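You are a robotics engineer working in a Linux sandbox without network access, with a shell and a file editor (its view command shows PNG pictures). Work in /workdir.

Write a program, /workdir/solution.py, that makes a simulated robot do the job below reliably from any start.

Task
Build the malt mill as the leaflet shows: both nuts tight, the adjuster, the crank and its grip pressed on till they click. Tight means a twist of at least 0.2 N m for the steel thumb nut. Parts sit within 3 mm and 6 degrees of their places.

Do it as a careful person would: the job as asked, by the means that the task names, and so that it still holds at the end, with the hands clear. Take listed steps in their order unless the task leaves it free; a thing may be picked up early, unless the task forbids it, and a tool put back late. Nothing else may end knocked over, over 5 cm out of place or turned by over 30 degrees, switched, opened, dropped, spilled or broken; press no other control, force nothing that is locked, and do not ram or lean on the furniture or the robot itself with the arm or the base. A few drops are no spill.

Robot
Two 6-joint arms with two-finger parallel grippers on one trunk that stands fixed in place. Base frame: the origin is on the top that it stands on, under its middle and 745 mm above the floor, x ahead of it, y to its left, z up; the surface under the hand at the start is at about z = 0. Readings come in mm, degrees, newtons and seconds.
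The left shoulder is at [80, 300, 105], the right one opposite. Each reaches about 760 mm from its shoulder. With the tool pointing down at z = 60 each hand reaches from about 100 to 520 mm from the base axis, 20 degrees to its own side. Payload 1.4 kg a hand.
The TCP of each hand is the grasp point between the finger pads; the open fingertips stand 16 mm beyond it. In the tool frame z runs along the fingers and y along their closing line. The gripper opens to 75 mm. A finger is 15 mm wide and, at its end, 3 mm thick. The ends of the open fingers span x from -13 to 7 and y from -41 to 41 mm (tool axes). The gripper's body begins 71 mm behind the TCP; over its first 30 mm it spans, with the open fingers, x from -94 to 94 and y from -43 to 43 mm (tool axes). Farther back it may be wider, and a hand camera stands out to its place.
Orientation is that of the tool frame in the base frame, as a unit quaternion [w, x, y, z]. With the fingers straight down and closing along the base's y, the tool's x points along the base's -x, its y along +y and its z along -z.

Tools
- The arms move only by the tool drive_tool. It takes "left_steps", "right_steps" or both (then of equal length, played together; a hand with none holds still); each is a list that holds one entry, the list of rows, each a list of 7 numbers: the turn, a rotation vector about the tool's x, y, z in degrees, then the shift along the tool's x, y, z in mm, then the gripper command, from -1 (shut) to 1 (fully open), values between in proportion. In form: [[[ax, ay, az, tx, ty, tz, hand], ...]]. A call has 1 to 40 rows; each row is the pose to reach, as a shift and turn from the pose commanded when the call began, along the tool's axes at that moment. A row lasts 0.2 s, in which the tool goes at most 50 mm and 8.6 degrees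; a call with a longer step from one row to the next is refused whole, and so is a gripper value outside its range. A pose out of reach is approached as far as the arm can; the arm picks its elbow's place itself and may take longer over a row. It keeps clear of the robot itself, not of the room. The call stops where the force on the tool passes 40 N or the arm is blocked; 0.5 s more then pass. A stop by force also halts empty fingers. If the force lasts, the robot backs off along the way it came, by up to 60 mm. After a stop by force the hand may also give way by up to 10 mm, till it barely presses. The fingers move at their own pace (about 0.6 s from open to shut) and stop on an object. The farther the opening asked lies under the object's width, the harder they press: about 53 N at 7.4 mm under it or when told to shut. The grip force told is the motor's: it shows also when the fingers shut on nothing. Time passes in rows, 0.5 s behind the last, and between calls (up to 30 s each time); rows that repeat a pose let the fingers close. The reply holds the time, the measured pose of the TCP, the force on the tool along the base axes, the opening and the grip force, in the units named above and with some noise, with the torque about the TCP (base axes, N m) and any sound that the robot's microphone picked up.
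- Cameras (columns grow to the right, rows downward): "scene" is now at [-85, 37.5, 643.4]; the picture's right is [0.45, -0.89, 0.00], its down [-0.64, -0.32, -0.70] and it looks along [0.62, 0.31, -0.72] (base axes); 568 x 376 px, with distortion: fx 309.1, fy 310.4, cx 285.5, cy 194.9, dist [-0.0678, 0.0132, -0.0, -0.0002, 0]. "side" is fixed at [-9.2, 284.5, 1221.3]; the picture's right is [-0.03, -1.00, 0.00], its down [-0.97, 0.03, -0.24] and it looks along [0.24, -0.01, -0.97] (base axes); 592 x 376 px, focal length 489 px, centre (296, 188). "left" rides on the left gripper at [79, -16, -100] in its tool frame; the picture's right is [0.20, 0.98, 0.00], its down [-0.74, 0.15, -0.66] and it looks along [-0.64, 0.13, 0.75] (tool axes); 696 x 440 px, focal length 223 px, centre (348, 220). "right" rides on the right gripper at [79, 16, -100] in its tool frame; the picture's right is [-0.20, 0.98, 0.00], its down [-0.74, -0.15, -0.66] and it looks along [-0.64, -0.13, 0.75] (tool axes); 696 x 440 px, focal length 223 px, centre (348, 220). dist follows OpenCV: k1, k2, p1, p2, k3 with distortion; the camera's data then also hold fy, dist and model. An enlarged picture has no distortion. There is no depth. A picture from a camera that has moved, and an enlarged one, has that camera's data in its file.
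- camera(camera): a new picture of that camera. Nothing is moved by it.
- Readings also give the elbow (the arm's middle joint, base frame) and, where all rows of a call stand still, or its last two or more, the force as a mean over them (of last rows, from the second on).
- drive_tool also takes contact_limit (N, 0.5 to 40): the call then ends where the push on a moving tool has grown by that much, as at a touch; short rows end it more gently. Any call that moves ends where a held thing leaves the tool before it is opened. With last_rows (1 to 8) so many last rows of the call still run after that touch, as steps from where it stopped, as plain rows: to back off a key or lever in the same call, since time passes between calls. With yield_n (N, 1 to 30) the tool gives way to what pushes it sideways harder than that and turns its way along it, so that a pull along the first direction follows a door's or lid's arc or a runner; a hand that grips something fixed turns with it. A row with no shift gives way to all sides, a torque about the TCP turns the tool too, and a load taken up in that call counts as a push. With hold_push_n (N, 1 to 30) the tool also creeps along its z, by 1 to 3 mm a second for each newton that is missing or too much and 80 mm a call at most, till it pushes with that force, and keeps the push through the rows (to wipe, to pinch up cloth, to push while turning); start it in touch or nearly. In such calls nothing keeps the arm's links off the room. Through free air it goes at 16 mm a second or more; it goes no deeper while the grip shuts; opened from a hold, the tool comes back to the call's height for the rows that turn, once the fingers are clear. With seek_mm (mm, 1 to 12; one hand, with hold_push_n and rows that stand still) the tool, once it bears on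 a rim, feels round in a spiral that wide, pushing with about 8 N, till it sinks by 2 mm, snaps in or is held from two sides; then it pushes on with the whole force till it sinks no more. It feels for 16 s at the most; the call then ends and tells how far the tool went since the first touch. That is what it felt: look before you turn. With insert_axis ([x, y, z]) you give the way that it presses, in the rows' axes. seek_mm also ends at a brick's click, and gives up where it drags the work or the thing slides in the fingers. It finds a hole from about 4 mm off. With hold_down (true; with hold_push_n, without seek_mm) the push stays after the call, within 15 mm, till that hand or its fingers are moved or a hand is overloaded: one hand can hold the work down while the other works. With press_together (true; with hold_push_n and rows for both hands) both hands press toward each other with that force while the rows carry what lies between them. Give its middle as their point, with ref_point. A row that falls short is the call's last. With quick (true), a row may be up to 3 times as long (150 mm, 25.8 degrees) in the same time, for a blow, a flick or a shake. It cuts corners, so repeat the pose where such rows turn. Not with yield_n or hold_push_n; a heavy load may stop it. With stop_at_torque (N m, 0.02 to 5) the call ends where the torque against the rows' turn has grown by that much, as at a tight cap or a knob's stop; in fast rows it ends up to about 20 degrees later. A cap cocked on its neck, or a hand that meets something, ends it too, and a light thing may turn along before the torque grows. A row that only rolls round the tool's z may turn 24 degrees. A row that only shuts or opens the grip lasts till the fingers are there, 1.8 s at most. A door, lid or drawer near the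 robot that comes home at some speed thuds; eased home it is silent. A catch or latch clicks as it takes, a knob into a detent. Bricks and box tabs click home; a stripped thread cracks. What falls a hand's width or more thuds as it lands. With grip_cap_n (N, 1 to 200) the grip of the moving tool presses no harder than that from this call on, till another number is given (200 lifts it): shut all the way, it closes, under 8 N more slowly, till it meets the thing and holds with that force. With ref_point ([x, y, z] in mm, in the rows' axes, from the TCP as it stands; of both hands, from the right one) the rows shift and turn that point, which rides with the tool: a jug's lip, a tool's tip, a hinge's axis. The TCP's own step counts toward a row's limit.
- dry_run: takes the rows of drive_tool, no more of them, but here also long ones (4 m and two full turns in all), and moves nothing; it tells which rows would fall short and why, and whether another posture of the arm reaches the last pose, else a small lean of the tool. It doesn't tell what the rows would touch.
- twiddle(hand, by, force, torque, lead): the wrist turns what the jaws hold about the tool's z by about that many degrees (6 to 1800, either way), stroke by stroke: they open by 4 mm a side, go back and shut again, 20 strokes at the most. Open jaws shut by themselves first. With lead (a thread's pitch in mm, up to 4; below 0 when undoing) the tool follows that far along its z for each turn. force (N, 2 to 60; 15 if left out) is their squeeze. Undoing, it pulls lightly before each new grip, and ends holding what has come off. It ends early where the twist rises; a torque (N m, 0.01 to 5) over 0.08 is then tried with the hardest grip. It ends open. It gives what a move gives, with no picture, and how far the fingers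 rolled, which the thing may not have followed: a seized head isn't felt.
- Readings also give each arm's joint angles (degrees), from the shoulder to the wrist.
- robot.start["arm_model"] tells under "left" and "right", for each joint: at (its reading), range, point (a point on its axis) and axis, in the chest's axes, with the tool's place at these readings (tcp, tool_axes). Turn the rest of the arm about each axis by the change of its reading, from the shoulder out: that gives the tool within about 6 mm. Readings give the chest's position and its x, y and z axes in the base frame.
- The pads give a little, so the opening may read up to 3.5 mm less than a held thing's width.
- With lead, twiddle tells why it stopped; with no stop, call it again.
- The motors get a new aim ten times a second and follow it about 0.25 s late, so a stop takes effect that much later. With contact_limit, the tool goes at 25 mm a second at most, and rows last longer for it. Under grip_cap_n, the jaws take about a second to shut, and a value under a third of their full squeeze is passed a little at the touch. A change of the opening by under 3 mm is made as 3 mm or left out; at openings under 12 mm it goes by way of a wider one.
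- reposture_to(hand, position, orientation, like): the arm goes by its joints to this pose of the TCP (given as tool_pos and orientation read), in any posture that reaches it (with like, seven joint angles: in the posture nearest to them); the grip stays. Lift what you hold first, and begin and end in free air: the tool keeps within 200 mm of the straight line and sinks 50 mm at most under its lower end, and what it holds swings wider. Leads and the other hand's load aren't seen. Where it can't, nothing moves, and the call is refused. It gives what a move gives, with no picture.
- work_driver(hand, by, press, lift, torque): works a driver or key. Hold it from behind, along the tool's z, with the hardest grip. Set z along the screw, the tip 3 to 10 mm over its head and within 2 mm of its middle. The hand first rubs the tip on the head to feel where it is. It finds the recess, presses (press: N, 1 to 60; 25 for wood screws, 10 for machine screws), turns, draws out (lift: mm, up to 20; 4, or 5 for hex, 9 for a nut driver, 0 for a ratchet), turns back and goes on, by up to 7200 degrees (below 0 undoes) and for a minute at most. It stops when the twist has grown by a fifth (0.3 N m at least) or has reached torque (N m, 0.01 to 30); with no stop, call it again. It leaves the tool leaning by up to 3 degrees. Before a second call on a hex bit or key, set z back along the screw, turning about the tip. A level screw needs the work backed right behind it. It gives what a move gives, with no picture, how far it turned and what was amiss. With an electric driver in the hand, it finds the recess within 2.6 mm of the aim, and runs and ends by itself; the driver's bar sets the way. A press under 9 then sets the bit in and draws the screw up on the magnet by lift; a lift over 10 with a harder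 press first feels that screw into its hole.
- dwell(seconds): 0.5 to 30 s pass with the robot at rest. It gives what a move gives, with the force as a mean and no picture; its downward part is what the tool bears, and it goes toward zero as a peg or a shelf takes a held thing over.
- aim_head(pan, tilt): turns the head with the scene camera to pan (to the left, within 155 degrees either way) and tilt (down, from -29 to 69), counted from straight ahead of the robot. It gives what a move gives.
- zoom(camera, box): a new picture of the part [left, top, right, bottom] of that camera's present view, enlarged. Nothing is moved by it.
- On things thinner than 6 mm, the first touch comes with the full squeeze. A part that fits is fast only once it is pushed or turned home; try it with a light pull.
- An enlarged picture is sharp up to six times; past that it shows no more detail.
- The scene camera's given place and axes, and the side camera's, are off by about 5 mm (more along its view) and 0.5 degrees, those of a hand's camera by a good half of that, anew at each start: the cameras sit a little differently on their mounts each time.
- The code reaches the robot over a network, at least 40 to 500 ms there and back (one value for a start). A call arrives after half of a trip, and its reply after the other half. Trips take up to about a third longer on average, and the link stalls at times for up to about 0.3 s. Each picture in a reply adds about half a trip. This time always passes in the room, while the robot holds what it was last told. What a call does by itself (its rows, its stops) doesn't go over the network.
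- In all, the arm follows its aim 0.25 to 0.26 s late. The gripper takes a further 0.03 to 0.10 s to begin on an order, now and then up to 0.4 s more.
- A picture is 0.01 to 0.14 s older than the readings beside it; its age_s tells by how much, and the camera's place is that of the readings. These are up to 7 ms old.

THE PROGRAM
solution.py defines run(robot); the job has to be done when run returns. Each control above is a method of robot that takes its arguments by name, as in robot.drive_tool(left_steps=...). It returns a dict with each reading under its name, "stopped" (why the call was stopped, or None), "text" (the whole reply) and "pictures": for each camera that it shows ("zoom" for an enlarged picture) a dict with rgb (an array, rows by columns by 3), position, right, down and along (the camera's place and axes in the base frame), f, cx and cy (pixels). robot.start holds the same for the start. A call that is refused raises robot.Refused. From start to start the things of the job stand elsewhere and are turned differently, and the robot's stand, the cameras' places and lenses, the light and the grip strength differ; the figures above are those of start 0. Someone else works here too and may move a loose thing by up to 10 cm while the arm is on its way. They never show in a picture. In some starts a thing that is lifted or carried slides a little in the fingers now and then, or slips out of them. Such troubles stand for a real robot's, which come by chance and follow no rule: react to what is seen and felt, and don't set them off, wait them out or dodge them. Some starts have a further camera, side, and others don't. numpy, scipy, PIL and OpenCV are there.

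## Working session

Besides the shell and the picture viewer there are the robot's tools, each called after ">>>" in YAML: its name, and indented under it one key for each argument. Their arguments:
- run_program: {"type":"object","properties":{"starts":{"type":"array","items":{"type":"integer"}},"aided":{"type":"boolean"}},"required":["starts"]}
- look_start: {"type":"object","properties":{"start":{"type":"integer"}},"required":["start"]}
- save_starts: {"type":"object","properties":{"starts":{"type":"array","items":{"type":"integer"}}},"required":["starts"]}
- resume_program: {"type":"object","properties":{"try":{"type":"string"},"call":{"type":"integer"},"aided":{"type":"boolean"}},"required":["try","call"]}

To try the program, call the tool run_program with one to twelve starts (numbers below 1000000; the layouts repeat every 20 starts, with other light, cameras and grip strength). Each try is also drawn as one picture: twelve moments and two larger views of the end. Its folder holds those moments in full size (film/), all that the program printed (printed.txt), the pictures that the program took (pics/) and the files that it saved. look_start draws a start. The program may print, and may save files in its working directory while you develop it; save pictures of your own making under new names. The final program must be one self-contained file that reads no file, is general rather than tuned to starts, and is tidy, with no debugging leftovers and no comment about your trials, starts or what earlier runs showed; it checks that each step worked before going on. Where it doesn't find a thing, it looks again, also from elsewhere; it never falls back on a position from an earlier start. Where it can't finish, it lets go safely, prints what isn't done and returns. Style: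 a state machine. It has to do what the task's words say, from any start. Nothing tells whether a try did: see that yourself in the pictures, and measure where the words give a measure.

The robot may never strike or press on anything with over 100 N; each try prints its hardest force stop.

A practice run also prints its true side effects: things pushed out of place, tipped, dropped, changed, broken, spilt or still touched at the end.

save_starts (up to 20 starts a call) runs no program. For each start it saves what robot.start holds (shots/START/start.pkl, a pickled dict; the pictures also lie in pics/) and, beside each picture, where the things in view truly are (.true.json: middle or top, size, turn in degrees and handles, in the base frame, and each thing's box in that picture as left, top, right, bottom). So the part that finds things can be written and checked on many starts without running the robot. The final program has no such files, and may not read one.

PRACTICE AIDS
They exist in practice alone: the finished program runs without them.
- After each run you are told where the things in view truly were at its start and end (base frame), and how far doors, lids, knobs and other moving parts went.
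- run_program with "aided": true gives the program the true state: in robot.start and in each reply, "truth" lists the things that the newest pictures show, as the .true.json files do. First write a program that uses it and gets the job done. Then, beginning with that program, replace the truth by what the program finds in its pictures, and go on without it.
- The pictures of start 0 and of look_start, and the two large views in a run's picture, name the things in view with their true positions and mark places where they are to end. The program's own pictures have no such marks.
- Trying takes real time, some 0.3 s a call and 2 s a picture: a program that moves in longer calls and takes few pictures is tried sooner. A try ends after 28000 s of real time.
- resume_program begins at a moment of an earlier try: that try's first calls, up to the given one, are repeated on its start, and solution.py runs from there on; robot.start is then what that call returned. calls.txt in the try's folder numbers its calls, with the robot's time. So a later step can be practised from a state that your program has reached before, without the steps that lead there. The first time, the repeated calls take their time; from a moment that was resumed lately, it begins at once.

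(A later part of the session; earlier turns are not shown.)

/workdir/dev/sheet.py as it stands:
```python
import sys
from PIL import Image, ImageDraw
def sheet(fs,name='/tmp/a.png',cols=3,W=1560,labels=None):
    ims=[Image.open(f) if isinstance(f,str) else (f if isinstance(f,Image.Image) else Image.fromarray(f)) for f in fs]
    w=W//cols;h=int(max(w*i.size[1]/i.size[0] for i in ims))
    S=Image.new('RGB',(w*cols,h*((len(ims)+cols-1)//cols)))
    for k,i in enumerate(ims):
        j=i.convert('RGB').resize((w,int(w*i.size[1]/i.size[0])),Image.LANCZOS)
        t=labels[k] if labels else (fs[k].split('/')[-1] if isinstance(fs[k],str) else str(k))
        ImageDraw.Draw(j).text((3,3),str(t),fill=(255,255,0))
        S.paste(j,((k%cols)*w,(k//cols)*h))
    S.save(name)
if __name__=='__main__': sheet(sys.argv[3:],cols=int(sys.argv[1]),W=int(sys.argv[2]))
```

```bash
cd /workdir && cat src/a_head.py src/b_kin.py src/c_calib.py src/d_shapes.py
```

```text
"""Builds the malt mill as its leaflet shows, with the left arm and the camera on its hand.

Lengths are in mm, angles in degrees and forces in N. Poses are 4x4 matrices; the table's top is z = 0.
"""
import itertools
from dataclasses import dataclass, field, replace
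from enum import Enum, auto
from functools import cached_property

import cv2
import numpy as np
from scipy import fft, ndimage
from scipy.optimize import least_squares
from scipy.sparse.csgraph import dijkstra
from scipy.spatial.transform import Rotation

UP = np.array([0.0, 0.0, 1.0])


class Trouble(Exception):
    """A move that cannot be planned, or that did not go as planned."""


# ---------------------------------------------------------------- poses

def pose(rotation=np.eye(3), position=(0, 0, 0)):
    rotation, position = np.asarray(rotation, float), np.asarray(position, float)
    out = np.zeros(np.broadcast_shapes(rotation.shape[:-2], position.shape[:-1]) + (4, 4))
    out[..., :3, :3], out[..., :3, 3], out[..., 3, 3] = rotation, position, 1
    return out


def shift(position):
    return pose(position=position)


def turn(axis, degrees):
    """A turn about the x, y or z axis (0, 1 or 2)."""
    angle = np.radians(degrees)
    i, j = (axis + 1) % 3, (axis + 2) % 3
    out = np.zeros(np.shape(angle) + (4, 4))
    out[..., axis, axis] = out[..., 3, 3] = 1
    out[..., i, i] = out[..., j, j] = np.cos(angle)
    out[..., j, i] = np.sin(angle)
    out[..., i, j] = -out[..., j, i]
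    return out


def inverse(frame):
    back = np.swapaxes(frame[..., :3, :3], -1, -2)
    return pose(back, -(back @ frame[..., :3, 3:])[..., 0])


def apply(frame, points):
    points = np.asarray(points, float)
    if points.ndim == 1:
        return frame[..., :3, :3] @ points + frame[..., :3, 3]
    return points @ np.swapaxes(frame[..., :3, :3], -1, -2) + frame[..., None, :3, 3]


def from_twist(twist):
    """The pose given by a rotation vector and a shift."""
    return pose(Rotation.from_rotvec(twist[:3], degrees=True).as_matrix(), twist[3:])


def to_twist(frame):
    return np.r_[Rotation.from_matrix(frame[:3, :3]).as_rotvec(degrees=True), frame[:3, 3]]


def length(vectors):
    return np.linalg.norm(vectors, axis=-1)


def unit(vectors):
    return vectors / np.maximum(length(vectors), 1e-9)[..., None]


def angle_between(a, b):
    return np.degrees(np.arccos(np.clip(np.sum(unit(a) * unit(b), -1), -1, 1)))


def heading(vector):
    return np.degrees(np.arctan2(vector[..., 1], vector[..., 0]))


def wrap(degrees):
    return (degrees + 180) % 360 - 180


def swing(frame, axis):
    """The frame turned about its origin by the least angle that lays its z along the axis."""
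    normal = np.cross(frame[:3, 2], axis)
    if length(normal) < 1e-9:
        normal = frame[:3, 0]
    rotation = Rotation.from_rotvec(unit(normal) * angle_between(frame[:3, 2], axis), degrees=True)
    return pose(rotation.as_matrix() @ frame[:3, :3], frame[:3, 3])


def spins(step):
    return turn(2, np.arange(0, 360, step))


def grid(*axes):
    """All combinations of the given values, one array for each axis."""
    return [values.ravel() for values in np.meshgrid(*axes, indexing="ij")]


# ---------------------------------------------------------------- the left arm's kinematics

ARM_FOOT = np.array([60.0, 300.0, 105.0])
SHOULDER_OUT, UPPER_ARM, FOREARM, WRIST_DROP = 20.0, 264.0, (245.0, 60.0), 74.0
WRIST_TO_TCP = np.array([44.0, 0.0, 166.3])
JOINT_MIN = np.array([-148.0, -88.0, 2.0, -88.0, 2.0, -118.0])
JOINT_MAX = np.array([173.0, 118.0, 175.0, 88.0, 178.0, 118.0])
WORK_MIN = np.maximum(JOINT_MIN, [-110, -55, 22, -88, 10, -118])
WORK_MAX = np.minimum(JOINT_MAX, [105, 118, 175, 88, 170, 118])


def link_frames(joints):
    """The frames at the shoulder, elbow, forearm's end, wrist and TCP."""
    q = np.moveaxis(np.asarray(joints, float), -1, 0)
    shoulder = shift(ARM_FOOT) @ turn(2, -q[0]) @ shift([SHOULDER_OUT, 0, 0]) @ turn(1, q[1])
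    elbow = shoulder @ shift([0, 0, UPPER_ARM]) @ turn(1, q[2] - 90)
    knuckle = elbow @ shift([FOREARM[0], 0, FOREARM[1]]) @ turn(1, q[3] - 90)
    wrist = knuckle @ shift([0, 0, -WRIST_DROP]) @ turn(0, q[4] - 90)
    tool = wrist @ turn(2, q[5]) @ turn(1, 180) @ shift(WRIST_TO_TCP)
    return shoulder, elbow, knuckle, wrist, tool


def forward(joints):
    return link_frames(joints)[-1]


def backward(tool):
    """The joint angles of a TCP pose, NaN beyond the arm's length."""
    wrist = apply(tool, -WRIST_TO_TCP) - ARM_FOOT
    yaw = heading(wrist)
    local = turn(2, -yaw) @ tool @ turn(1, 180)
    pitch = np.arctan2(local[..., 0, 2], local[..., 2, 2])
    out = length(wrist[..., :2]) - SHOULDER_OUT + WRIST_DROP * np.sin(pitch)
    high = wrist[..., 2] + WRIST_DROP * np.cos(pitch)
    fore = np.hypot(*FOREARM)
    with np.errstate(invalid="ignore"):
        bend = np.arccos((out ** 2 + high ** 2 - UPPER_ARM ** 2 - fore ** 2) / (2 * UPPER_ARM * fore))
    second = np.arctan2(out, high) - np.arctan2(fore * np.sin(bend), UPPER_ARM + fore * np.cos(bend))
    third = bend + np.arctan2(FOREARM[1], FOREARM[0])
    return np.degrees(np.stack([
        -np.radians(yaw), second, third, pitch + np.pi - second - third,
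        np.arccos(np.clip(local[..., 1, 2], -1, 1)), np.arctan2(local[..., 1, 0], local[..., 1, 1])], -1))


def joint_axes(joints):
    """A point on each joint's axis and its direction, and the frames of the links."""
    frames = shoulder, elbow, knuckle, wrist, tool = link_frames(joints)
    across = shoulder[..., :3, 1]
    points = [np.broadcast_to(ARM_FOOT, across.shape)] + [f[..., :3, 3] for f in (shoulder, elbow, knuckle, wrist, wrist)]
    axes = [np.broadcast_to(-UP, across.shape), across, across, across, wrist[..., :3, 0], wrist[..., :3, 2]]
    return np.stack(points, -2), np.stack(axes, -2), frames


def jacobian(joints):
    """How far the TCP goes for each degree of each joint (3 x 6)."""
    points, axes, frames = joint_axes(joints)
    return np.radians(np.cross(axes, frames[-1][:3, 3] - points)).T


@dataclass
class Load:
    """A force on the tool, along the base axes, and the point of the tool frame where it acts."""
    force: np.ndarray = field(default_factory=lambda: np.zeros(3))
    point: np.ndarray = field(default_factory=lambda: np.zeros(3))


def joint_torques(joints, load):
    """The torques that the arm's own weight and that the load put on the joints, in N m."""
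    points, axes, (shoulder, elbow, knuckle, wrist, tool) = joint_axes(joints)

    def torque(force, at):
        return np.sum(np.cross(at[..., None, :] - points, force[..., None, :]) * axes, -1) / 1000

    links = [(2, 11.8, apply(shoulder, [0, 0, UPPER_ARM / 2])), (3, 9.8, apply(elbow, [122, 0, 30])),
             (4, 4.4, apply(knuckle, [0, 0, -37])), (5, 3.9, wrist[..., :3, 3]), (6, 6.9, apply(tool, [-44, 0, -100]))]
    own = sum(torque(-weight * UP, centre) * (np.arange(6) < carriers) for carriers, weight, centre in links)
    return own, torque(load.force, tool[..., :3, 3] + (tool[..., :3, :3] @ load.point[..., None])[..., 0])


def joint_room(joints):
    """How far the joint nearest to the end of its working range is from it; negative beyond."""
    return np.nan_to_num(np.minimum(joints - WORK_MIN, WORK_MAX - joints).min(-1), nan=-99)


def read_tool(reply):
    w, x, y, z = reply["left_orientation"]
    return pose(Rotation.from_quat([x, y, z, w]).as_matrix(), reply["left_tool_pos"])


def read_joints(reply):
    """The joint readings, sharpened with the finer reading of the TCP's place."""
    joints = np.delete(np.array(reply["left_joint angles"], float), 2)
    slope = jacobian(joints)
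    miss = reply["left_tool_pos"] - forward(joints)[:3, 3]
    return joints + slope.T @ np.linalg.solve(slope @ slope.T + 4 * np.eye(3), miss)


# ---------------------------------------------------------------- where the hand and its camera truly are

CAMERA_MOUNT = pose(Rotation.from_matrix([[0.202, -0.739, -0.643], [0.979, 0.152, 0.133], [0, -0.656, 0.755]])
                    .as_matrix(), [78.9, -16.3, -99.8])
FOCAL, PICTURE = 223.1, np.array([696, 440])
BACKLASH = np.array([0.1, 0, 0, 0, 0, 0])
LINK_GIVE = np.array([0.0, 0.04, 0.01, 0.29, 0.95, 0.95])  # degrees for each N m, which the readings miss
MOTOR_GIVE = np.degrees(1 / np.array([80, 80, 80, 10, 10, 10]))  # degrees for each N m, which the readings show


@dataclass
class Stance:
    """What the true pose of the hand follows from: the joint readings, less their play, and the torques."""
    joints: np.ndarray
    torques: np.ndarray


@dataclass
class Calibration:
    """The errors of the joints, the place of the camera on the hand and that of the arm on the table."""
    zero: np.ndarray = field(default_factory=lambda: np.zeros(6))
    give: np.ndarray = field(default_factory=LINK_GIVE.copy)
    mount: np.ndarray = field(default_factory=CAMERA_MOUNT.copy)
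    foot: np.ndarray = field(default_factory=lambda: np.eye(4))

    SPREAD = np.array([2, 2, 2, 2, 2, 0.02, 0.02, 0.08, 0.25, 0.4, 0.4, 0.4, 3, 3, 3, 1, 1, 6])

    @classmethod
    def from_errors(cls, errors):
        zero, give, mount, foot = np.split(errors, [5, 9, 15])
        return cls(np.r_[0, zero], LINK_GIVE + np.r_[0, give, give[-1]], CAMERA_MOUNT @ from_twist(mount),
                   from_twist([*foot[:2], 0, 0, 0, foot[2]]))

    def joints(self, stance):
        return stance.joints + self.zero + self.give * stance.torques

    def tool(self, joints):
        return self.foot @ forward(joints)

    def solve(self, tool):
        return backward(inverse(self.foot) @ tool)

    def command(self, joints, load):
        """What the motors must be told so that the joints truly stand there and bear the load."""
        own, outer = joint_torques(joints, load)
        return joints - self.zero - self.give * (own + outer) - MOTOR_GIVE * outer


# ---------------------------------------------------------------- shapes

@dataclass
class Solid:
    """A box or a cylinder along z, with round holes (x, y, radius, from z, to z) along z."""
    centre: np.ndarray
    half: np.ndarray
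    is_round: bool
    holes: tuple = ()

    def distance(self, points):
        """How far the points lie outside; the holes count as filled."""
        offset = np.abs(points - self.centre)
        if self.is_round:
            over = np.stack([np.hypot(offset[..., 0], offset[..., 1]), offset[..., 2]], -1) - self.half[1:]
        else:
            over = offset - self.half
        return length(np.maximum(over, 0)) + np.minimum(over.max(-1), 0)

    def hides(self, points, eye, margin):
        """Whether the solid, grown by the margin, lies between each point and the eye."""
        start, way, half = points - self.centre, eye - points + 1e-9, self.half + margin
        ends = (np.array([-half, half])[:, None] - start) / way
        enter, leave = np.maximum(ends.min(0).max(1), 0), np.minimum(ends.max(0).min(1), 1)
        if self.is_round:
            a, b = np.sum(way[:, :2] ** 2, 1), np.sum(way[:, :2] * start[:, :2], 1)
            root = np.sqrt(np.maximum(b * b - a * (np.sum(start[:, :2] ** 2, 1) - half[0] ** 2), 0))
            enter, leave = np.maximum(enter, (-b - root) / a), np.minimum(leave, (-b + root) / a)
        hidden = enter < leave
        for x, y, radius, low, high in self.holes:
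            passes = True
            for step in (enter, leave):
                at = points + way * step[:, None]
                passes &= (np.hypot(at[:, 0] - x, at[:, 1] - y) < radius - margin) & (at[:, 2] > low) & (at[:, 2] < high)
            hidden &= ~passes
        return hidden


class Shape:
    """Solids, and the edges by which a picture shows them."""

    def __init__(self):
        self.solids, self.lines, self.arcs, self.barrels = [], [], [], []

    def box(self, centre, size, holes=(), axes=(0, 1, 2)):
        """A box with holes (x, y, radius) through it, and edges along the given axes."""
        centre, half = np.array(centre, float), np.array(size) / 2
        self.solids.append(Solid(centre, half, False, tuple((x, y, r, -1e3, 1e3) for x, y, r in holes)))
        for axis, a, b in itertools.product(axes, (-1, 1), (-1, 1)):
            self.lines.append([centre + half * np.roll([end, a, b], axis) for end in (-1, 1)])
        self.arcs += [(x, y, centre[2] + side * half[2], r, 0, 360) for x, y, r in holes for side in (-1, 1)]
        return self

    def lathe(self, profile, at=(0, 0), bore=None, arc=(0, 360)):
        """A turned body from its (radius, z) outline, bottom first, and its bore (radius, from z, to z)."""
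        holes = ()
        if bore:
            holes = ((*at, bore[0], bore[1] - 0.1, bore[2] + 0.1),)
            self.arcs += [(*at, z, bore[0], 0, 360) for z in bore[1:] if z in (profile[0][1], profile[-1][1])]
        self.arcs += [(*at, z, radius, *arc) for radius, z in profile]
        for (r0, z0), (r1, z1) in zip(profile, profile[1:]):
            if z1 > z0:
                half = np.array([min(r0, r1), min(r0, r1), (z1 - z0) / 2])
                self.solids.append(Solid(np.array([*at, (z0 + z1) / 2]), half, True, holes))
                if r0 == r1:
                    self.barrels.append((*at, z0, z1, r0))
        return self

    @cached_property
    def size(self):
        return length(np.ptp(self.corners, axis=0))

    @cached_property
    def corners(self):
        """The corners of the box around the shape."""
        ends = np.array([solid.centre + side * solid.half for solid in self.solids for side in (-1, 1)])
        return np.stack(grid(*zip(ends.min(0), ends.max(0))), 1)

    def distance(self, points):
        return np.min([solid.distance(points) for solid in self.solids], 0)

    def hides(self, points, eye, margin=-0.15):
        hidden = np.zeros(len(points), bool)
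        for solid in self.solids:
            hidden |= solid.hides(points, eye, margin)
        return hidden

    def edges(self, eye, spacing):
        """Points along all edges and along the flanks of the barrels as seen from the eye, and their directions."""
        lines, points, ways = list(self.lines), [], []
        for x, y, low, high, radius in self.barrels:
            towards = eye[:2] - (x, y)
            if length(towards) > radius:
                for side in (-1, 1):
                    angle = np.arctan2(towards[1], towards[0]) + side * np.arccos(radius / length(towards))
                    lines.append([np.array([x + radius * np.cos(angle), y + radius * np.sin(angle), z])
                                  for z in (low, high)])
        for start, end in lines:
            count = max(int(length(end - start) / spacing), 1)
            points.append(start + np.outer((np.arange(count) + 0.5) / count, end - start))
            ways.append(np.tile(unit(end - start), (count, 1)))
        for x, y, z, radius, first, last in self.arcs:
            count = max(int(np.radians(last - first) * radius / spacing), 12)
            angle = np.radians(np.linspace(first, last, count, endpoint=False))
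            points.append(np.c_[x + radius * np.cos(angle), y + radius * np.sin(angle), np.full(count, z)])
            ways.append(np.c_[-np.sin(angle), np.cos(angle), 0 * angle])
        return np.concatenate(points), np.concatenate(ways)
```

```bash
cd /workdir && cat src/e_vision.py src/f_parts.py
```

```text
# ---------------------------------------------------------------- fitting shapes to pictures

def edge_field(image, faint):
    """For each pixel the way of its edge, as a complex number of twice the angle that is near 1 for a clear edge."""
    across, down = [cv2.Sobel(image, cv2.CV_32F, *order, scale=1 / 8) for order in ((1, 0), (0, 1))]
    xx, xy, yy = [cv2.transform(a * b, np.ones((1, 3))) for a, b in ((across, across), (across, down), (down, down))]
    return (xx - yy + 2j * xy) / (xx + yy + np.float32(faint) ** 2)


def doubled(normals):
    return (normals[..., 0] + 1j * normals[..., 1]) ** 2


class View:
    """A picture of the hand's camera, with the pose of the camera and the things that may hide others in it."""

    def __init__(self, picture, stance, opening=75.0):
        self.rgb, self.focal, self.stance, self.opening = picture["rgb"], picture["f"], stance, opening
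        self.centre = np.array([picture["cx"], picture["cy"]]) - 0.5
        self.size = np.array(self.rgb.shape[1::-1])
        self.smooth = cv2.GaussianBlur(self.rgb.astype(np.float32), (0, 0), 0.8)
        self.grain = max(np.median(length(np.diff(self.smooth[::4], axis=1))), 0.25)
        self.camera = self.tool = None
        self.blockers, self.fields = [], {}

    def place(self, calibration):
        self.tool = calibration.tool(calibration.joints(self.stance))
        self.camera = self.tool @ calibration.mount
        return self

    def project(self, points):
        local = (points - self.camera[:3, 3]) @ self.camera[:3, :3]
        return local[..., :2] / np.maximum(local[..., 2:], 1) * self.focal + self.centre

    def mm_per_pixel(self, point):
        local = apply(inverse(self.camera), point)
        return max(local[2], 20) / self.focal

    def shows(self, points, border=3):
        """Whether the points lie in the picture and neither the gripper nor a blocker hides them."""
        pixels = self.project(points)
        seen = np.all((pixels > border) & (pixels < self.size - 1 - border), 1)
        seen &= (points - self.camera[:3, 3]) @ self.camera[:3, 2] > 20
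        to_tool = inverse(self.tool)
        seen[seen] = ~gripper_hides(apply(to_tool, points[seen]), apply(to_tool, self.camera[:3, 3]), self.opening)
        for thing in self.blockers:
            back = inverse(thing.frame)
            seen[seen] = ~thing.kind.shape.hides(apply(back, points[seen]), apply(back, self.camera[:3, 3]), 0.5)
        return seen

    def outline(self, shape, frame, spacing):
        """The visible edge points of a shape, their pixels, and the normals of the edges in the picture."""
        eye = apply(inverse(frame), self.camera[:3, 3])
        points, ways = shape.edges(eye, spacing)
        clear = ~shape.hides(points, eye)
        points, ways = apply(frame, points[clear]), ways[clear] @ frame[:3, :3].T
        seen = self.shows(points)
        points, ways = points[seen], ways[seen]
        pixels = self.project(points)
        along = self.project(points + 0.1 * ways) - pixels
        long_enough = length(along) > 0.025 / self.mm_per_pixel(frame[:3, 3])
        return points[long_enough], pixels[long_enough], unit(along[long_enough]) @ [[0, 1], [-1, 0]]

    def agreement(self, shape, frames, blur):
        """How well the edges of the shape lie on the picture's in each of some like poses, and how many count."""
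        middle = frames[len(frames) // 2]
        points, _, normals = self.outline(shape, middle, shape.size / 25)
        if len(points) < 8:
            return np.zeros(len(frames)), 0
        step = max(round(0.7 * blur / self.mm_per_pixel(points.mean(0))), 1)
        if step not in self.fields:
            small = cv2.resize(self.smooth, None, fx=1 / step, fy=1 / step, interpolation=cv2.INTER_AREA)
            self.fields[step] = np.pad(edge_field(small, 1.5 + self.grain), 1)
        edges = self.fields[step]
        pixels = (self.project(apply(frames @ inverse(middle), points)) + 0.5) / step + 1
        columns, rows = np.moveaxis(np.clip(pixels, 0, np.array(edges.shape[::-1]) - 1).astype(int), -1, 0)
        return (edges[rows, columns] * doubled(normals).conj()).real.sum(1), len(points)

    def steps(self, pixels, normals, reach):
        """Where the colour steps along each normal, and how clearly (0 to 1; 0 where it does not)."""
        offsets = np.arange(-reach - 2, reach + 3, dtype=np.float32)
        along = normals @ [[0, 1], [-1, 0]]
        colours = 0
        for side in (-2, 0, 2):
            at = (pixels + side * along)[:, None] + offsets[:, None] * normals[:, None]
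            colours = colours + cv2.remap(self.smooth, at.astype(np.float32), None, cv2.INTER_LINEAR,
                                          borderMode=cv2.BORDER_REPLICATE) / 3
        slope = length(colours[:, 2:] - colours[:, :-2]) / 2
        left, middle, right = slope[:, :-2], slope[:, 1:-1], slope[:, 2:]
        peak = (middle > left) & (middle >= right)
        where = offsets[2:-2] + np.where(peak, (right - left) / np.maximum(2 * (2 * middle - left - right), 1e-6), 0)
        return where, peak * middle ** 2 / (middle ** 2 + (3 * self.grain) ** 2)


FINGER_SIDES = np.array([[1, 0, 0, 8.5], [0, 0, 1, 18], [-0.69, 0, 0.72, 24], [0, 0, -1, 75], [-1, 0, 0, 97],
                         [0, -1, 0, 1.0], [0, 0.94, 0.34, 10.5], [0, 1, 0, 29]])


def gripper_hides(points, eye, opening):
    """Whether a finger or the gripper's body lies between the points and the eye, all in the tool frame."""
    hidden = Solid(np.array([-44, 0, -105]), np.array([54, 48, 37]), False).hides(points, eye, 0)
    for side in (-1, 1):
        start, end = [p * [1, side, 1] - [0, opening / 2, 0] for p in (points, eye)]
        room = FINGER_SIDES[:, 3] - start @ FINGER_SIDES[:, :3].T
        rate = (end - start) @ FINGER_SIDES[:, :3].T + 1e-9
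        enter = np.where(rate < 0, room / rate, 0).max(1, initial=0)
        hidden |= enter < np.where(rate > 0, room / rate, 1).min(1, initial=1)
    return hidden


def pixel_slopes(view, points, normals, pivot):
    """How far each point crosses its edge in the picture for each degree and mm of a twist about the pivot."""
    local = (points - view.camera[:3, 3]) @ view.camera[:3, :3]
    push = np.c_[normals, -np.sum(normals * local[:, :2], 1) / local[:, 2]] * view.focal / local[:, 2:]
    push = push @ view.camera[:3, :3].T
    return np.c_[np.radians(np.cross(points - pivot, push)), push]


def nudge(frame, twist):
    """The frame turned about its own origin and shifted, both along the base axes."""
    step = from_twist(twist)
    return pose(step[:3, :3] @ frame[:3, :3], frame[:3, 3] + step[:3, 3])


def offset_from(frame, origin):
    return np.r_[to_twist(frame @ inverse(origin))[:3], frame[:3, 3] - origin[:3, 3]]


@dataclass
class Fit:
    frame: np.ndarray
    support: float
    points: int
    information: np.ndarray


def refine(shape, frame, views, spread, tolerances=(2.0, 1.0, 0.5, 0.3), prior=None):
    """Moves a shape till its edges lie on those of the pictures.

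    The spread says how far it may go from the prior: six standard deviations, or their covariance.
    The support is the share of the visible edges found, beyond what chance gives.
    """
    prior = frame if prior is None else prior
    stiffness = np.linalg.inv(np.diag(np.square(spread, dtype=float)) if np.ndim(spread) == 1 else spread)
    spacing = np.clip(shape.size / 50, 1.2, 6)
    support, count, information = 0.0, 0, np.zeros((6, 6))
    for tolerance in tolerances:
        evidence = []
        for view in views:
            points, pixels, normals = view.outline(shape, frame, spacing)
            if len(points) >= 8:
                scale = view.mm_per_pixel(points.mean(0))
                width = max(tolerance / scale, 0.7)
                evidence.append((pixel_slopes(view, points, normals, frame[:3, 3]), width, scale,
                                 *view.steps(pixels, normals, int(max(2.5 * width, 5)))))
        if not evidence:
            return Fit(frame, 0.0, 0, information)
        twist, away = np.zeros(6), offset_from(frame, prior)
        for _ in range(5):
            information, pull, found, count = np.zeros((6, 6)), np.zeros(6), 0.0, 0
            for slopes, width, scale, where, clarity in evidence:
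                merit = clarity * np.exp(-0.5 * ((where - (slopes @ twist)[:, None]) / width) ** 2)
                rows, best = np.arange(len(where)), merit.argmax(1)
                noise = (max(0.4 * width, 0.15 / scale)) ** 2 * max(len(rows) / 30, 1)
                weighted = slopes.T * merit[rows, best] / noise
                information += weighted @ slopes
                pull += weighted @ where[rows, best]
                found += merit[rows, best].sum() - 0.5 * np.minimum(2.5 * width * clarity.mean(1), 1).sum()
                count += len(rows)
            twist = np.linalg.solve(information + stiffness, pull - stiffness @ away)
        frame, support = nudge(frame, twist), found / count
    return Fit(frame, support, count, information)


def best_of(shape, frames, views, blur=1.5):
    """The one of some like poses that agrees best with the pictures, and how well (up to 1)."""
    sums, counts = zip(*[view.agreement(shape, frames, blur) for view in views])
    scores = np.sum(sums, 0) / max(sum(counts), 1)
    return frames[scores.argmax()], scores.max()


def displaced(frame, reach, step, yaws=(0,)):
    """The frame shifted sideways by all multiples of the step within the reach, and turned about the upright."""
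    offsets = np.arange(-(reach // step), reach // step + 1) * step
    x, y, yaw = grid(offsets, offsets, yaws)
    return pose(turn(2, yaw)[:, :3, :3] @ frame[:3, :3], frame[:3, 3] + np.c_[x, y, 0 * x])


# ---------------------------------------------------------------- the things of the job

MAT_TOP, MILL_FLOOR = 12.0, 29.0
ROLLER_X, ROD_X, ROD_TOP, CRANK_ARM = 16.5, 60.0, 123.2, 100.0


@dataclass(eq=False)
class Kind:
    """A sort of thing. A part's frame lies under its middle as it sits in the mill, with z up."""
    name: str
    shape: Shape
    weight: float = 0.1
    centre: tuple = (0, 0, 0)


@dataclass(eq=False)
class Thing:
    kind: Kind
    frame: np.ndarray

    def corners(self):
        return apply(self.frame, self.kind.shape.corners)

    def middle(self):
        return self.corners().mean(0)


def roller_shape(top):
    return Shape().lathe([(4, 0), (5, 1), (5, 16), (15, 16), (16, 17), (16, 91), (15, 92), (5, 92),
                          (5, top - 1), (4, top)])


def base_shape():
    shape = Shape().box((0, 0, -20), (199.6, 109.8, 14))
    shape.box((0, 0, -6.5), (155.7, 53.7, 13), [(side * ROLLER_X, 0, 8.2) for side in (-1, 1)])
    for side in (-1, 1):
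        shape.lathe([(3.95, 0), (3.95, ROD_TOP - 1), (2.9, ROD_TOP)], (side * ROD_X, 0))
    return shape


def crank_shape():
    shape = Shape().lathe([(10.6, 0), (10.6, 24)], bore=(5.5, 0, 18))
    shape.box((CRANK_ARM / 2, 0, 28), (CRANK_ARM, 22, 8), axes=(0,))
    shape.lathe([(11, 24), (11, 32)], arc=(90, 270)).lathe([(11, 24), (11, 32)], (CRANK_ARM, 0), arc=(-90, 90))
    return shape.lathe([(3.4, 32), (3.4, 67), (2.6, 68)], (CRANK_ARM, 0))


BASE = Kind("base", base_shape())
BUSH = Kind("bush", Shape().lathe([(7, 0), (8, 1), (8, 9.3), (11, 9.3), (11, 16.3)], bore=(5.8, 0, 16.3)))
LONG_ROLLER = Kind("long roller", roller_shape(145), 5.0, (0, 0, 57))
SHORT_ROLLER = Kind("short roller", roller_shape(133), 5.0, (0, 0, 56))
RING = Kind("ring", Shape().lathe([(11.5, 0), (11.5, 8.5)], bore=(5.4, 0, 8.5)))
TUBE = Kind("tube", Shape().lathe([(9.9, 0), (9.9, 93)], bore=(4.5, 0, 93)), 0.3, (0, 0, 46))
PLATE = Kind("end plate", Shape().box((0, 0, 5), (155.7, 53.7, 9.7), [
    (side * x, 0, radius) for side in (-1, 1) for x, radius in ((ROLLER_X, 8.2), (ROD_X, 4.6))]), 2.0, (0, 0, 5))
NUT = Kind("nut", Shape().lathe([(9, 0), (9, 4), (11.7, 4), (11.7, 16)], bore=(4.2, 0, 16)), 0.4)
ADJUSTER = Kind("adjuster", Shape().lathe([(11.5, 0), (11.5, 14.8), (10.3, 16)], bore=(5.2, 0, 12)))
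CRANK = Kind("crank", crank_shape(), 0.7, (42, 0, 26))
GRIP = Kind("grip", Shape().lathe([(10.5, 0), (11.5, 1), (11.5, 58), (9.5, 60)], bore=(4.2, 0, 40)), 0.2, (0, 0, 31))
```

```bash
cd /workdir && cat src/g_room.py src/h_arm.py src/i_eye.py src/j_find.py
```

```text
# ---------------------------------------------------------------- keeping clear of things

def finger_balls():
    """Balls (x, y, z, radius) that fill a finger whose inner face is y = 0."""
    balls = []
    for z in (14.5, 10, 5, -1, -8, -16, -25, -35, -47, -60):
        radius = np.interp(-z, [-14.5, 0, 20, 35, 50], [1.5, 2.8, 5, 8, 13])
        back = np.interp(-z, [-16, 0, 20, 35, 60], [-6, -18, -32, -55, -95]) + radius
        count = int((7.5 - radius - back) / max(4.5, 1.5 * radius)) + 2
        balls += [(x, radius, z, radius) for x in np.linspace(back, 7.5 - radius, count)]
    return np.array(balls)


FINGER_BALLS = finger_balls()
HAND_BALLS = np.array(
    [(x, y, -81, 13) for x in np.linspace(-86, -2, 6) for y in np.linspace(-34, 34, 5)]
    + [(-44, 0, -105, 35), (-44, 0, -130, 35), (-86, 0, -103, 24), (-44, 0, -166, 46), (87, -17, -110, 22)]
    + [(*point, 12) for point in np.linspace((-5, -2, -127), (70, -15, -109), 6)])
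FOREARM_BALLS = np.array([(245, 0, 60, 50), (195, 0, 60, 40), (145, 0, 60, 40), (95, 0, 60, 40), (0, 0, 0, 55)])
SHOULDER = Shape().lathe([(44, -105), (44, -45), (62, -45), (62, 0)]).box((0, 0, -98), (80, 204, 14))
UPPER_LINK = Shape().lathe([(46, -30), (46, UPPER_ARM)])
FAR = 40.0


def balls_around(shape):
    """Balls (x, y, z, radius) that roughly fill a shape."""
    balls = []
    for solid in shape.solids:
        radius = max(solid.half[0] if solid.is_round else solid.half.min(), 4)
        spans = np.maximum(solid.half - radius / 2, 0) * [not solid.is_round, not solid.is_round, 1]
        offsets = np.stack(grid(*[np.linspace(-span, span, int(2 * span / max(radius, 12)) + 1 + (span > 4))
                                  if span > 4 else [0] for span in spans]), 1)
        balls += [(*point, 1.15 * radius) for point in solid.centre + offsets]
    return np.array(balls)


class Room:
    """The things that the arm and what it holds must keep clear of."""

    def __init__(self):
        self.calibration, self.things, self.held = Calibration(), [], None
        self.random = np.random.default_rng(0)

    def balls(self, joints, opening, held):
        """The centres of the balls around the hand, its load and the forearm in each posture, and their radii."""
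        shoulder, elbow, _, _, tool = [self.calibration.foot @ frame for frame in link_frames(joints)]
        finger = FINGER_BALLS + [0, opening / 2, 0, 0]
        hand = [finger, finger * [1, -1, 1, 1], HAND_BALLS]
        if held:
            load = balls_around(held.kind.shape)
            hand.append(np.c_[apply(held.frame, load[:, :3]), load[:, 3]])
        hand = np.concatenate(hand)
        centres = np.concatenate([apply(tool, hand[:, :3]), apply(elbow, FOREARM_BALLS[:, :3])], 1)
        return centres, np.r_[hand[:, 3], FOREARM_BALLS[:, 3]], shoulder

    def gaps(self, joints, opening, held=None, things=None):
        """The least gap to the table, to the arm itself and to each thing, for each posture."""
        centres, radii, shoulder = self.balls(joints, opening, held)
        hand, hand_radii = centres[:, :-len(FOREARM_BALLS)], radii[:-len(FOREARM_BALLS)]
        gaps = [(centres[..., 2] - radii).min(1)]
        for shape, local in ((SHOULDER, hand - ARM_FOOT), (UPPER_LINK, apply(inverse(shoulder), hand))):
            gaps.append((shape.distance(local) - hand_radii).min(1))
        lowest, highest = (centres - radii[:, None]).min(1) - FAR, (centres + radii[:, None]).max(1) + FAR
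        for thing in self.things if things is None else things:
            corners, gap = thing.corners(), np.full(len(joints), FAR)
            near = np.all((lowest < corners.max(0)) & (highest > corners.min(0)), 1)
            if near.any():
                gap[near] = (thing.kind.shape.distance(apply(inverse(thing.frame), centres[near])) - radii).min(1)
            gaps.append(gap)
        return np.minimum(np.stack(gaps, 1), FAR)

    def clearance(self, joints, opening):
        return self.gaps(joints, opening, self.held).min(1)

    def route(self, start, goal, opening, margin=10.0):
        """A fine chain of postures from start to goal, and the clearance along it."""
        ends = self.clearance(np.array([start, goal]), opening)
        nodes, blocked, checked = np.array([start, goal]), set(), {}
        for attempt in range(7):
            marks = landmarks(nodes)
            cost = length(marks[:, None] - marks[None]).max(-1) + 25
            for _ in range(60):
                for a, b in blocked:
                    cost[a, b] = cost[b, a] = np.inf
                before = dijkstra(cost, indices=0, return_predecessors=True)[1]
                if before[1] < 0:
                    break
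                chain = [1]
                while chain[0]:
                    chain.insert(0, before[chain[0]])
                for a, b in zip(chain, chain[1:]):
                    if (a, b) not in checked:
                        path = np.linspace(nodes[a], nodes[b], int(cost[a, b] / 9) + 2)
                        away = length(landmarks(path)[:, None] - marks[None, :2]).max(-1)
                        checked[a, b] = path, self.clearance(path, opening)
                        if np.any(checked[a, b][1] < np.minimum((ends - 1 + 0.15 * away).min(1), margin)):
                            blocked.add((a, b))
                            break
                else:
                    legs = [checked[pair] for pair in zip(chain, chain[1:])]
                    return tuple(np.concatenate(part) for part in zip(*legs))
            nodes = np.concatenate([nodes, self.waypoints(start, goal, opening, margin, 1 + attempt / 2)])
        raise Trouble("no free way for the arm")

    def waypoints(self, start, goal, opening, margin, width):
        """Free postures above and around the straight way."""
        share = np.clip(self.random.uniform(-0.6, 1.6, (60, 1)), 0, 1)
        raised = self.random.uniform(0, 1, (60, 1)) * [0, -22, -14, 8, 0, 0] * width ** 0.5
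        joints = start + share * (goal - start) + raised + self.random.normal(0, 1, (60, 6)) * [3, 3, 4, 8, 6, 8] * width
        joints = np.clip(joints, WORK_MIN + 5, WORK_MAX - 5)
        return joints[self.clearance(joints, opening) > 1.5 * margin][:25]


def landmarks(joints):
    """Points that tell how far the hand moves between postures."""
    return apply(forward(joints), [[0, 0, 40], [87, -17, -110], [-95, 0, -80], [-44, 0, -200]])


# ---------------------------------------------------------------- moving the arm

OPEN, SHUT = 75.0, 0.0


class Arm:
    """Drives the left arm by its true joint angles, making up for friction and for the give under a load."""

    def __init__(self, robot, room):
        self.robot, self.room, self.reply = robot, room, robot.start
        self.aim = self.reading = read_joints(robot.start)
        self.bias, self.friction, self.ways = np.zeros(6), np.zeros(6), np.zeros(6)
        self.jaws, self.load, self.clicks = OPEN, Load(), 0
        self.target = self.joints

    @property
    def stance(self):
        return Stance(self.reading - BACKLASH * self.ways, sum(joint_torques(self.reading, self.load)))

    @property
    def joints(self):
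        return self.room.calibration.joints(self.stance)

    @property
    def tool(self):
        return self.room.calibration.tool(self.joints)

    @property
    def width(self):
        return self.reply["left_grip_width"]

    def take(self, reply):
        self.reply, self.reading = reply, read_joints(reply)
        self.clicks += "click" in reply["text"]

    def reset(self):
        """Gives the robot a known aim at the place where the arm stands."""
        self.aim = np.clip(self.reading - MOTOR_GIVE * joint_torques(self.reading, self.load)[1],
                           JOINT_MIN + 1, JOINT_MAX - 1)
        tool = forward(self.aim)
        orientation = np.roll(Rotation.from_matrix(tool[:3, :3]).as_quat(), 1)
        self.take(self.robot.reposture_to(hand="left", position=tool[:3, 3].tolist(), orientation=orientation.tolist()))
        self.target = self.joints

    def send(self, commands, jaws):
        """Plays motor commands, one or more rows for each."""
        rows, last = [], self.aim
        for command, opening in zip(np.clip(commands, JOINT_MIN + 0.3, JOINT_MAX - 0.3), jaws):
            step = to_twist(inverse(forward(last)) @ forward(command))
            count = int(max(length(step[:3]) / 7.5, length(step[3:]) / 45)) + 1
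            rows += [(joints, opening) for joints in np.linspace(last, command, count + 1)[1:]]
            last = command
        for first in range(0, len(rows), 40):
            back = inverse(forward(self.aim))
            steps = [[*to_twist(back @ forward(joints)).tolist(), 2 * float(opening) / OPEN - 1]
                     for joints, opening in rows[first:first + 40]]
            self.take(self.robot.drive_tool(left_steps=[steps]))
            self.aim, self.jaws = rows[first + len(steps) - 1]
            if self.reply["stopped"]:
                self.aim, self.target = self.reading, self.joints
                raise Trouble(self.reply["stopped"])

    def play(self, path, load=None, jaws=None):
        """Goes through the postures, one for each row, while the load changes evenly to the given one."""
        path, load = np.atleast_2d(path), load or self.load
        ways = []
        for step in np.diff(path, axis=0, prepend=[self.target]):
            self.ways = np.where(np.abs(step) > 0.04, np.sign(step), self.ways)
            ways.append(self.ways)
        share = np.linspace(0, 1, len(path) + 1)[1:, None]
        commands = ((1 - share) * self.room.calibration.command(path, self.load)
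                    + share * self.room.calibration.command(path, load))
        self.target, self.load = path[-1], load
        self.send(commands + self.bias + self.friction * np.array(ways),
                  np.broadcast_to(self.jaws if jaws is None else jaws, len(path)))

    def glide(self, path, clearance, fastest=45.0, **changes):
        """Follows a fine chain of postures, the slower the less room there is and the nearer its ends are."""
        steps = length(np.diff(landmarks(path), axis=0)).max(1) + 1e-6
        done = np.cumsum(steps) - steps / 2
        pace = np.minimum(4 + 0.8 * np.maximum(clearance, 0)[1:], 3 + 0.6 * np.minimum(done, steps.sum() - done))
        time = np.r_[0, np.cumsum(steps / np.minimum(pace, fastest))]
        times = np.linspace(0, time[-1], int(time[-1]) + 2)[1:]
        self.play(np.stack([np.interp(times, time, angles) for angles in path.T], 1), **changes)

    def travel(self, goal):
        """Goes to a posture by a way that is clear of all things."""
        self.glide(*self.room.route(self.target, goal, self.width))

    def line(self, tool, count):
        """The postures along the straight line from the present target to a pose of the tool."""
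        start = self.room.calibration.tool(self.target)
        twist = offset_from(tool, start)
        path = self.room.calibration.solve(np.array([nudge(start, twist * share) for share in np.linspace(0, 1, count)]))
        if np.isnan(path).any():
            raise Trouble("out of reach")
        return path

    def slide(self, tool, fastest=12.0, **changes):
        """Goes straight to a pose of the tool."""
        self.glide(self.line(tool, 20), np.full(20, FAR), fastest, **changes)

    def settle(self, point=(0, 0, 0), within=0.5):
        """Works off what is left between the target and the place that a point of the tool has got to."""
        for _ in range(4):
            miss = self.target - self.joints
            if length(apply(self.room.calibration.tool(self.target) - self.tool, point)) < within:
                break
            ways = np.where(np.abs(miss) > 0.08, np.sign(miss), self.ways)
            self.bias += miss * np.where(ways == self.ways, 0.9, 0.6) * (np.abs(miss) > 0.05)
            self.ways = ways
            self.play([self.target] * 2)

    def feel_friction(self):
        """Measures how far each joint trails its command, by a small slow move there and back."""
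        middle, lags = self.target, []
        for side in (1, -1):
            self.play(middle + side * np.outer([-1.5, -3, -3, -2, -1.2, -0.6, -0.3, 0], np.ones(6)))
            lags.append(self.aim - self.reading)
        self.friction, self.bias = 0.85 * np.maximum(lags[0] - lags[1], 0) / 2, (lags[0] + lags[1]) / 2

    def set_jaws(self, opening, load=None):
        self.play([self.target] * 3, load, opening)


# ---------------------------------------------------------------- taking pictures

def take_view(arm, points):
    """An enlarged picture of the hand's camera that takes in the points."""
    calibration = arm.room.calibration
    local = apply(inverse(arm.tool @ calibration.mount), points)
    pixels = np.clip(local[:, :2] / np.maximum(local[:, 2:], 20) * FOCAL + PICTURE / 2, 0, PICTURE)
    half = PICTURE / 2 * np.clip((np.ptp(pixels, axis=0) / PICTURE).max(), 1 / 6, 1)
    middle = np.clip((pixels.min(0) + pixels.max(0)) / 2, half, PICTURE - half)
    box = np.round(np.r_[middle - half, middle + half]).astype(int).tolist()
    picture = arm.robot.zoom(camera="left", box=box)["pictures"]["zoom"]
    return View(picture, arm.stance, arm.width).place(calibration)


def share_in_view(calibration, tools, points, opening):
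    """The share of the points that the camera has in its picture, past the gripper, in each pose of the tool."""
    in_tool = apply(inverse(tools), points)
    local = apply(inverse(calibration.mount), in_tool)
    inside = np.all(np.abs(local[..., :2]) * FOCAL < local[..., 2:] * (PICTURE / 2 - 6), -1)
    hidden = gripper_hides(in_tool.reshape(-1, 3), calibration.mount[:3, 3], opening).reshape(inside.shape)
    return (inside & ~hidden).mean(1)


def viewpoints(room, points, distances, tilts, opening, count=3000):
    """Free postures in which the camera sees the points, and the direction from them to the camera in each."""
    def draw(low, high):
        return room.random.uniform(low, high, count)

    sight = (shift(points.mean(0)) @ turn(2, draw(0, 360)) @ turn(1, draw(*tilts))
             @ shift(np.outer(draw(*distances), UP)) @ turn(0, 180) @ turn(2, draw(0, 360)))
    tools = sight @ turn(0, draw(-32, 15)) @ turn(1, draw(-42, 42)) @ inverse(room.calibration.mount)
    joints = room.calibration.solve(tools)
    usable = np.flatnonzero(joint_room(joints) > 7)
    if len(usable):
        seen = share_in_view(room.calibration, tools[usable], points, opening)
        usable = usable[seen >= min(np.quantile(seen, 0.7), 0.95)][:300]
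        usable = usable[room.clearance(joints[usable], opening) > 15]
    return joints[usable], -sight[usable, :3, 2]


def patch(middle, reach):
    """Points that cover a level disc around the middle."""
    return middle + np.concatenate([apply(spins(30), [reach, 0, 0]), apply(spins(60), [reach / 2, 0, 0])])


def effort(joints, start):
    """How far the hand has to go from the start to each posture."""
    return length(landmarks(joints) - landmarks(start)).max(-1) + 0.5 * np.abs(joints - start).max(-1)


def around(point, reach):
    """The corners of a cube around the point."""
    return point + reach * np.stack(grid(*[(-1, 1)] * 3), 1)


# ---------------------------------------------------------------- calibrating on the mill's base

def level(place):
    """The pose of the base that stands on the mat at x, y and a heading."""
    return shift([*place[:2], MAT_TOP + MILL_FLOOR]) @ turn(2, place[2])


def laid_flat(view, height, middle, cell, count):
    """The picture laid onto a level plane, as a square around the middle whose columns go along x and rows along y."""
    corner = np.r_[middle[:2] - cell * (count - 1) / 2, height]
    lens = np.array([[view.focal, 0, view.centre[0]], [0, view.focal, view.centre[1]], [0, 0, 1]])
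    to_pixels = lens @ view.camera[:3, :3].T @ np.c_[[cell, 0, 0], [0, cell, 0], corner - view.camera[:3, 3]]
    return cv2.warpPerspective(view.smooth, to_pixels, (count, count), flags=cv2.INTER_LINEAR | cv2.WARP_INVERSE_MAP,
                               borderValue=[np.nan] * 3), corner


def spot_base(view, middle):
    """The pose of the base, found from its red plate, or None."""
    flat, corner = laid_flat(view, MAT_TOP + MILL_FLOOR, middle, 2, 300)
    red, green, blue = np.moveaxis(np.nan_to_num(flat), -1, 0)
    mask = (red > 1.12 * green + 8) & (green - blue < 0.45 * (red - green))
    mask = cv2.morphologyEx(mask.astype(np.uint8), cv2.MORPH_OPEN, np.ones((3, 3)))
    fits = []
    for contour in cv2.findContours(mask, cv2.RETR_EXTERNAL, cv2.CHAIN_APPROX_NONE)[0]:
        centre, sides, angle = cv2.minAreaRect(contour)
        if 50 < max(sides) < 110 and 18 < min(sides) < 45:
            angle = (angle + 90 * (sides[1] > sides[0])) % 180
            guess = level([*corner[:2] + 2 * np.array(centre), angle])
            fits.append(sight_base(view, guess, 18))
    best = max(fits, key=lambda fit: fit.support, default=None)
    return best.frame if best and best.support > 0.45 else None


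def sight_base(view, guess, reach):
    """Fits the base to one picture, in which it may lie off the guess by the reach."""
    frame = best_of(BASE.shape, displaced(guess, reach, 3, (-4, -2, 0, 2, 4)), [view], 3)[0]
    return refine(BASE.shape, frame, [view], [4, 4, 4, 15, 15, 15], (5, 3.5, 2, 1, 0.5, 0.3))


def calibrate(sightings):
    """The calibration and the pose of the base that best explain the sightings: (stance, base as the camera saw it)."""
    stances, seen = zip(*sightings)
    stance = Stance(np.array([s.joints for s in stances]), np.array([s.torques for s in stances]))
    count = len(Calibration.SPREAD)

    def bases(calibration):
        return calibration.tool(calibration.joints(stance)) @ calibration.mount @ np.array(seen)

    def misses(unknowns):
        found, base = bases(Calibration.from_errors(unknowns[:count] * Calibration.SPREAD)), level(unknowns[count:])
        turns = Rotation.from_matrix(found[:, :3, :3] @ base[:3, :3].T).as_rotvec(degrees=True)
        errors = np.c_[turns / 0.12, (found[:, :3, 3] - base[:3, 3]) / 0.5].ravel()
        return np.r_[unknowns[:count], errors / (1 + (errors / 3) ** 2) ** 0.25]

    first = bases(Calibration())[0]
    unknowns = least_squares(misses, np.r_[np.zeros(count), first[:2, 3], heading(first[:3, 0])], method="lm").x
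    return Calibration.from_errors(unknowns[:count] * Calibration.SPREAD), level(unknowns[count:])
```

```bash
cd /workdir && cat dev/lib.py dev/fake.py dev/e4.py dev/t_cal.py; cat runs/012_start0/printed.txt | head -30; ls runs/012_start0 runs/012_start0/pics | head -30; ls shots shots/0 shots/0/pics pics
```

```text
import glob,os,sys,pickle,time,json
for _f in sorted(glob.glob('/workdir/src/*.py')): exec(compile(open(_f).read(),_f,'exec'))
np.set_printoptions(precision=2,suppress=True,linewidth=190)
cv2.setNumThreads(1)
sys.path.insert(0,'/workdir/dev')
from sheet import sheet
def bright(rgb): return (255*(rgb/255.)**.75).astype('u1')
def overlay(v,items,zoom=1,crop=None,spacing=1.5):
    im=cv2.resize(bright(v.rgb),None,fx=zoom,fy=zoom,interpolation=cv2.INTER_CUBIC);allp=[]
    for k,it in enumerate(items):
        sh,fr=(it.kind.shape,it.frame) if hasattr(it,'kind') else it
        _,px,_=v.outline(sh,fr,spacing);px=(px+.5)*zoom-.5;allp.append(px)
        for p in px: cv2.circle(im,tuple(map(int,np.round(p*8))),4,[(0,255,255),(255,0,255),(0,255,0),(255,255,0)][k%4],-1,cv2.LINE_AA,3)
    if crop and sum(map(len,allp)):
        p=np.concatenate(allp);c=(p.min(0)+p.max(0))/2;h=max((np.ptp(p,axis=0)/[1.4,1]).max()/2*crop,20)
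        im=cv2.getRectSubPix(im,(int(2.8*h),int(2*h)),tuple(map(float,c)))
    return im
def truth(start):
    out={}
    for c in('scene','side','left','right'):
        for t in json.load(open(f'/workdir/shots/{start%20}/pics/000_{c}.true.json'))['things']: out[(t['name'],*t['centre'])]=t
    return list(out.values())
def pack(v): return dict(rgb=v.rgb,f=v.focal,cx=v.centre[0]+.5,cy=v.centre[1]+.5,joints=v.stance.joints,torques=v.stance.torques,opening=v.opening)
def unpack(d): return View(d,Stance(d['joints'],d['torques']),d['opening'])
from lib import *
class Fake:
    class Refused(Exception): pass
    def __init__(s,start):
        s.start=pickle.load(open(f'/workdir/shots/{start}/start.pkl','rb'));s.start['truth']=truth(start);s.T=forward(read_joints(s.start));s.g=75;s.calls=0;s.rows=0;s.path=[]
    def rep(s):
        q=backward(s.T);s.calls+=1;assert (q>JOINT_MIN).all() and (q<JOINT_MAX).all(),q
        return {'stopped':None,'text':'','left_tool_pos':s.T[:3,3].tolist(),'left_joint angles':np.insert(q,2,0).tolist(),'left_grip_width':s.g}
    def reposture_to(s,hand,position,orientation):
        s.T=pose(Rotation.from_quat(np.roll(orientation,-1)).as_matrix(),position);return s.rep()
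    def drive_tool(s,left_steps):
        R=np.array(left_steps[0]);assert len(R)<=40;d=np.diff(R,axis=0,prepend=np.zeros((1,7)));s.rows+=len(R)
        s.T=s.T@from_twist(R[-1,:6]);s.g=(R[-1,6]+1)*37.5;return s.rep()
    def zoom(s,camera,box):
        k=696/(box[2]-box[0]);return {'pictures':{'zoom':dict(rgb=np.zeros((440,696,3),'u1'),f=223.1*k,cx=(348-box[0])*k,cy=(220-box[1])*k)}}
import sys;sys.path.insert(0,'/workdir/dev')
from lib import *
def run(robot):
    t0=time.process_time();room=Room();arm=Arm(robot,room);out=[]
    plate=[t for t in robot.start['truth'] if 'plate' in t['name']][0]['centre'] if not isinstance(robot.start['truth'],dict) else [t for t in robot.start['truth']['things'] if 'plate' in t['name']][0]['centre']
    mill=np.array([plate[0]-145,320,41.])
    box=lambda c,s:Thing(Kind('x',Shape().box((0,0,0),s)),shift(c))
    room.things=[box((400,350,85),(600,1200,170)),box((mill[0]+380,300,300),(200,1500,600)),box((-30,0,400),(130,130,800)),box((250,-330,250),(700,200,500))]
    arm.reset();up=arm.target+[0,-13,-7,-2,0,0];arm.glide(np.linspace(arm.target,up,10),np.full(10,20.),jaws=SHUT);arm.feel_friction()
    print('friction',arm.friction,arm.bias,arm.tool[:3,3],room.clearance(arm.target[None],0))
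    def shot(tag,pts): d=pack(take_view(arm,pts));d['tag']=tag;d['err']=arm.aim-arm.reading;d['ways']=arm.ways;d['lag']=arm.target-arm.joints;out.append(d)
    P=patch(np.array([340,310,30.]),200);Q,N=viewpoints(room,P,(380,430),(0,12),0);arm.travel(Q[effort(Q,arm.target).argmin()]);shot('first',P)
    M=apply(shift(mill)@turn(2,90),np.r_[np.stack(grid((-112,0,112),(-68,68),(-20,)),1),np.stack(grid((-75,75),(-15,15),(128,)),1)]);Q,N=viewpoints(room,M,(240,320),(0,45),0,8000);print(len(Q))
    chosen=[arm.target]
    for k in range(11):
        d=np.min([length((Q-c)*[1,1,1,1,1,.6]) for c in chosen],0);chosen.append(Q[d.argmax()])
    chosen=chosen[1:]
    while chosen:
        q=chosen.pop(effort(np.array(chosen),arm.target).argmin());arm.travel(q)
        shot('cal',M)
    for j,y in enumerate(np.linspace(-370,420,6)):
        for x in (-150,10,165)[::(-1)**j]:
            p=mill*[1,1,0]+[x,y,20];P=patch(p,125);Q,N=viewpoints(room,P,(290,350),(0,22),0,5000)
            if not len(Q): print('none',p);continue
            arm.travel(Q[(effort(Q,arm.target)+15*angle_between(N,UP)).argmin()])
            shot('survey',P)
    pickle.dump(out,open('views.pkl','wb'));print('lag',np.std([d['lag'] for d in out],0),'cpu',time.process_time()-t0)
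from lib import *
for f in sorted(glob.glob('/workdir/runs/012*/views.pkl')):
    t0=time.time();V=[unpack(d) for d in pickle.load(open(f,'rb'))];c=Calibration();B=spot_base(V[0].place(c),np.array([340,310,30.]))
    if B is None: print(f,'NO BASE');continue
    S=[(V[0].stance,inverse(V[0].camera)@B)];c,B=calibrate(S);sup=[];jump=[]
    for k,v in enumerate(V[1:12]):
        r=sight_base(v.place(c),B,36 if k<4 else 9);sup.append(r.support);jump.append(length(r.frame[:3,3]-B[:3,3]))
        if r.support>.45: S.append((v.stance,inverse(v.camera)@r.frame));c,B=calibrate(S)
    E=np.array([offset_from(c.tool(c.joints(s))@c.mount@m,B) for s,m in S])
    print(f.split('/')[-2],len(S),'minsup %.2f'%min(sup),np.round(jump).astype(int),'res',E.std(0),'%.1fs'%(time.time()-t0))
    print('   ',c.zero,c.give,to_twist(inverse(CAMERA_MOUNT)@c.mount),to_twist(c.foot)[[0,1,5]],B[:2,3],'%.1f'%heading(B[:3,0]))
    pickle.dump((c.__dict__,B),open(f.replace('views','cal'),'wb'))
friction [0.04 0.03 0.   0.08 0.21 0.21] [-0.09  0.09 -0.18 -0.01 -0.18 -0.04] [408.86 295.77 229.87] [40.]
235
lag [0.27 0.29 0.5  0.43 0.18 0.44] cpu 1.71149936
runs/012_start0:
calls.txt
film
film.png
pics
printed.txt
solution.py
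views.pkl

runs/012_start0/pics:
000_left.json
000_left.png
000_right.json
000_right.png
000_scene.json
000_scene.png
000_side.json
000_side.png
008_zoom.json
008_zoom.png
010_zoom.json
010_zoom.png
013_zoom.json
013_zoom.png
015_zoom.json
015_zoom.png
018_zoom.json
018_zoom.png
020_zoom.json
020_zoom.png
pics:

shots:
0
1
10
1006
104
11
12
123409
13
14
15
16
17
18
19
2
20
21
22
3
305
4
43
5
5007
6
7
77008
8
9

shots/0:
pics
start.pkl

shots/0/pics:
000_left.json
000_left.png
000_left.true.json
000_right.json
000_right.png
000_right.true.json
000_scene.json
000_scene.png
000_scene.true.json
000_side.json
000_side.png
000_side.true.json
```

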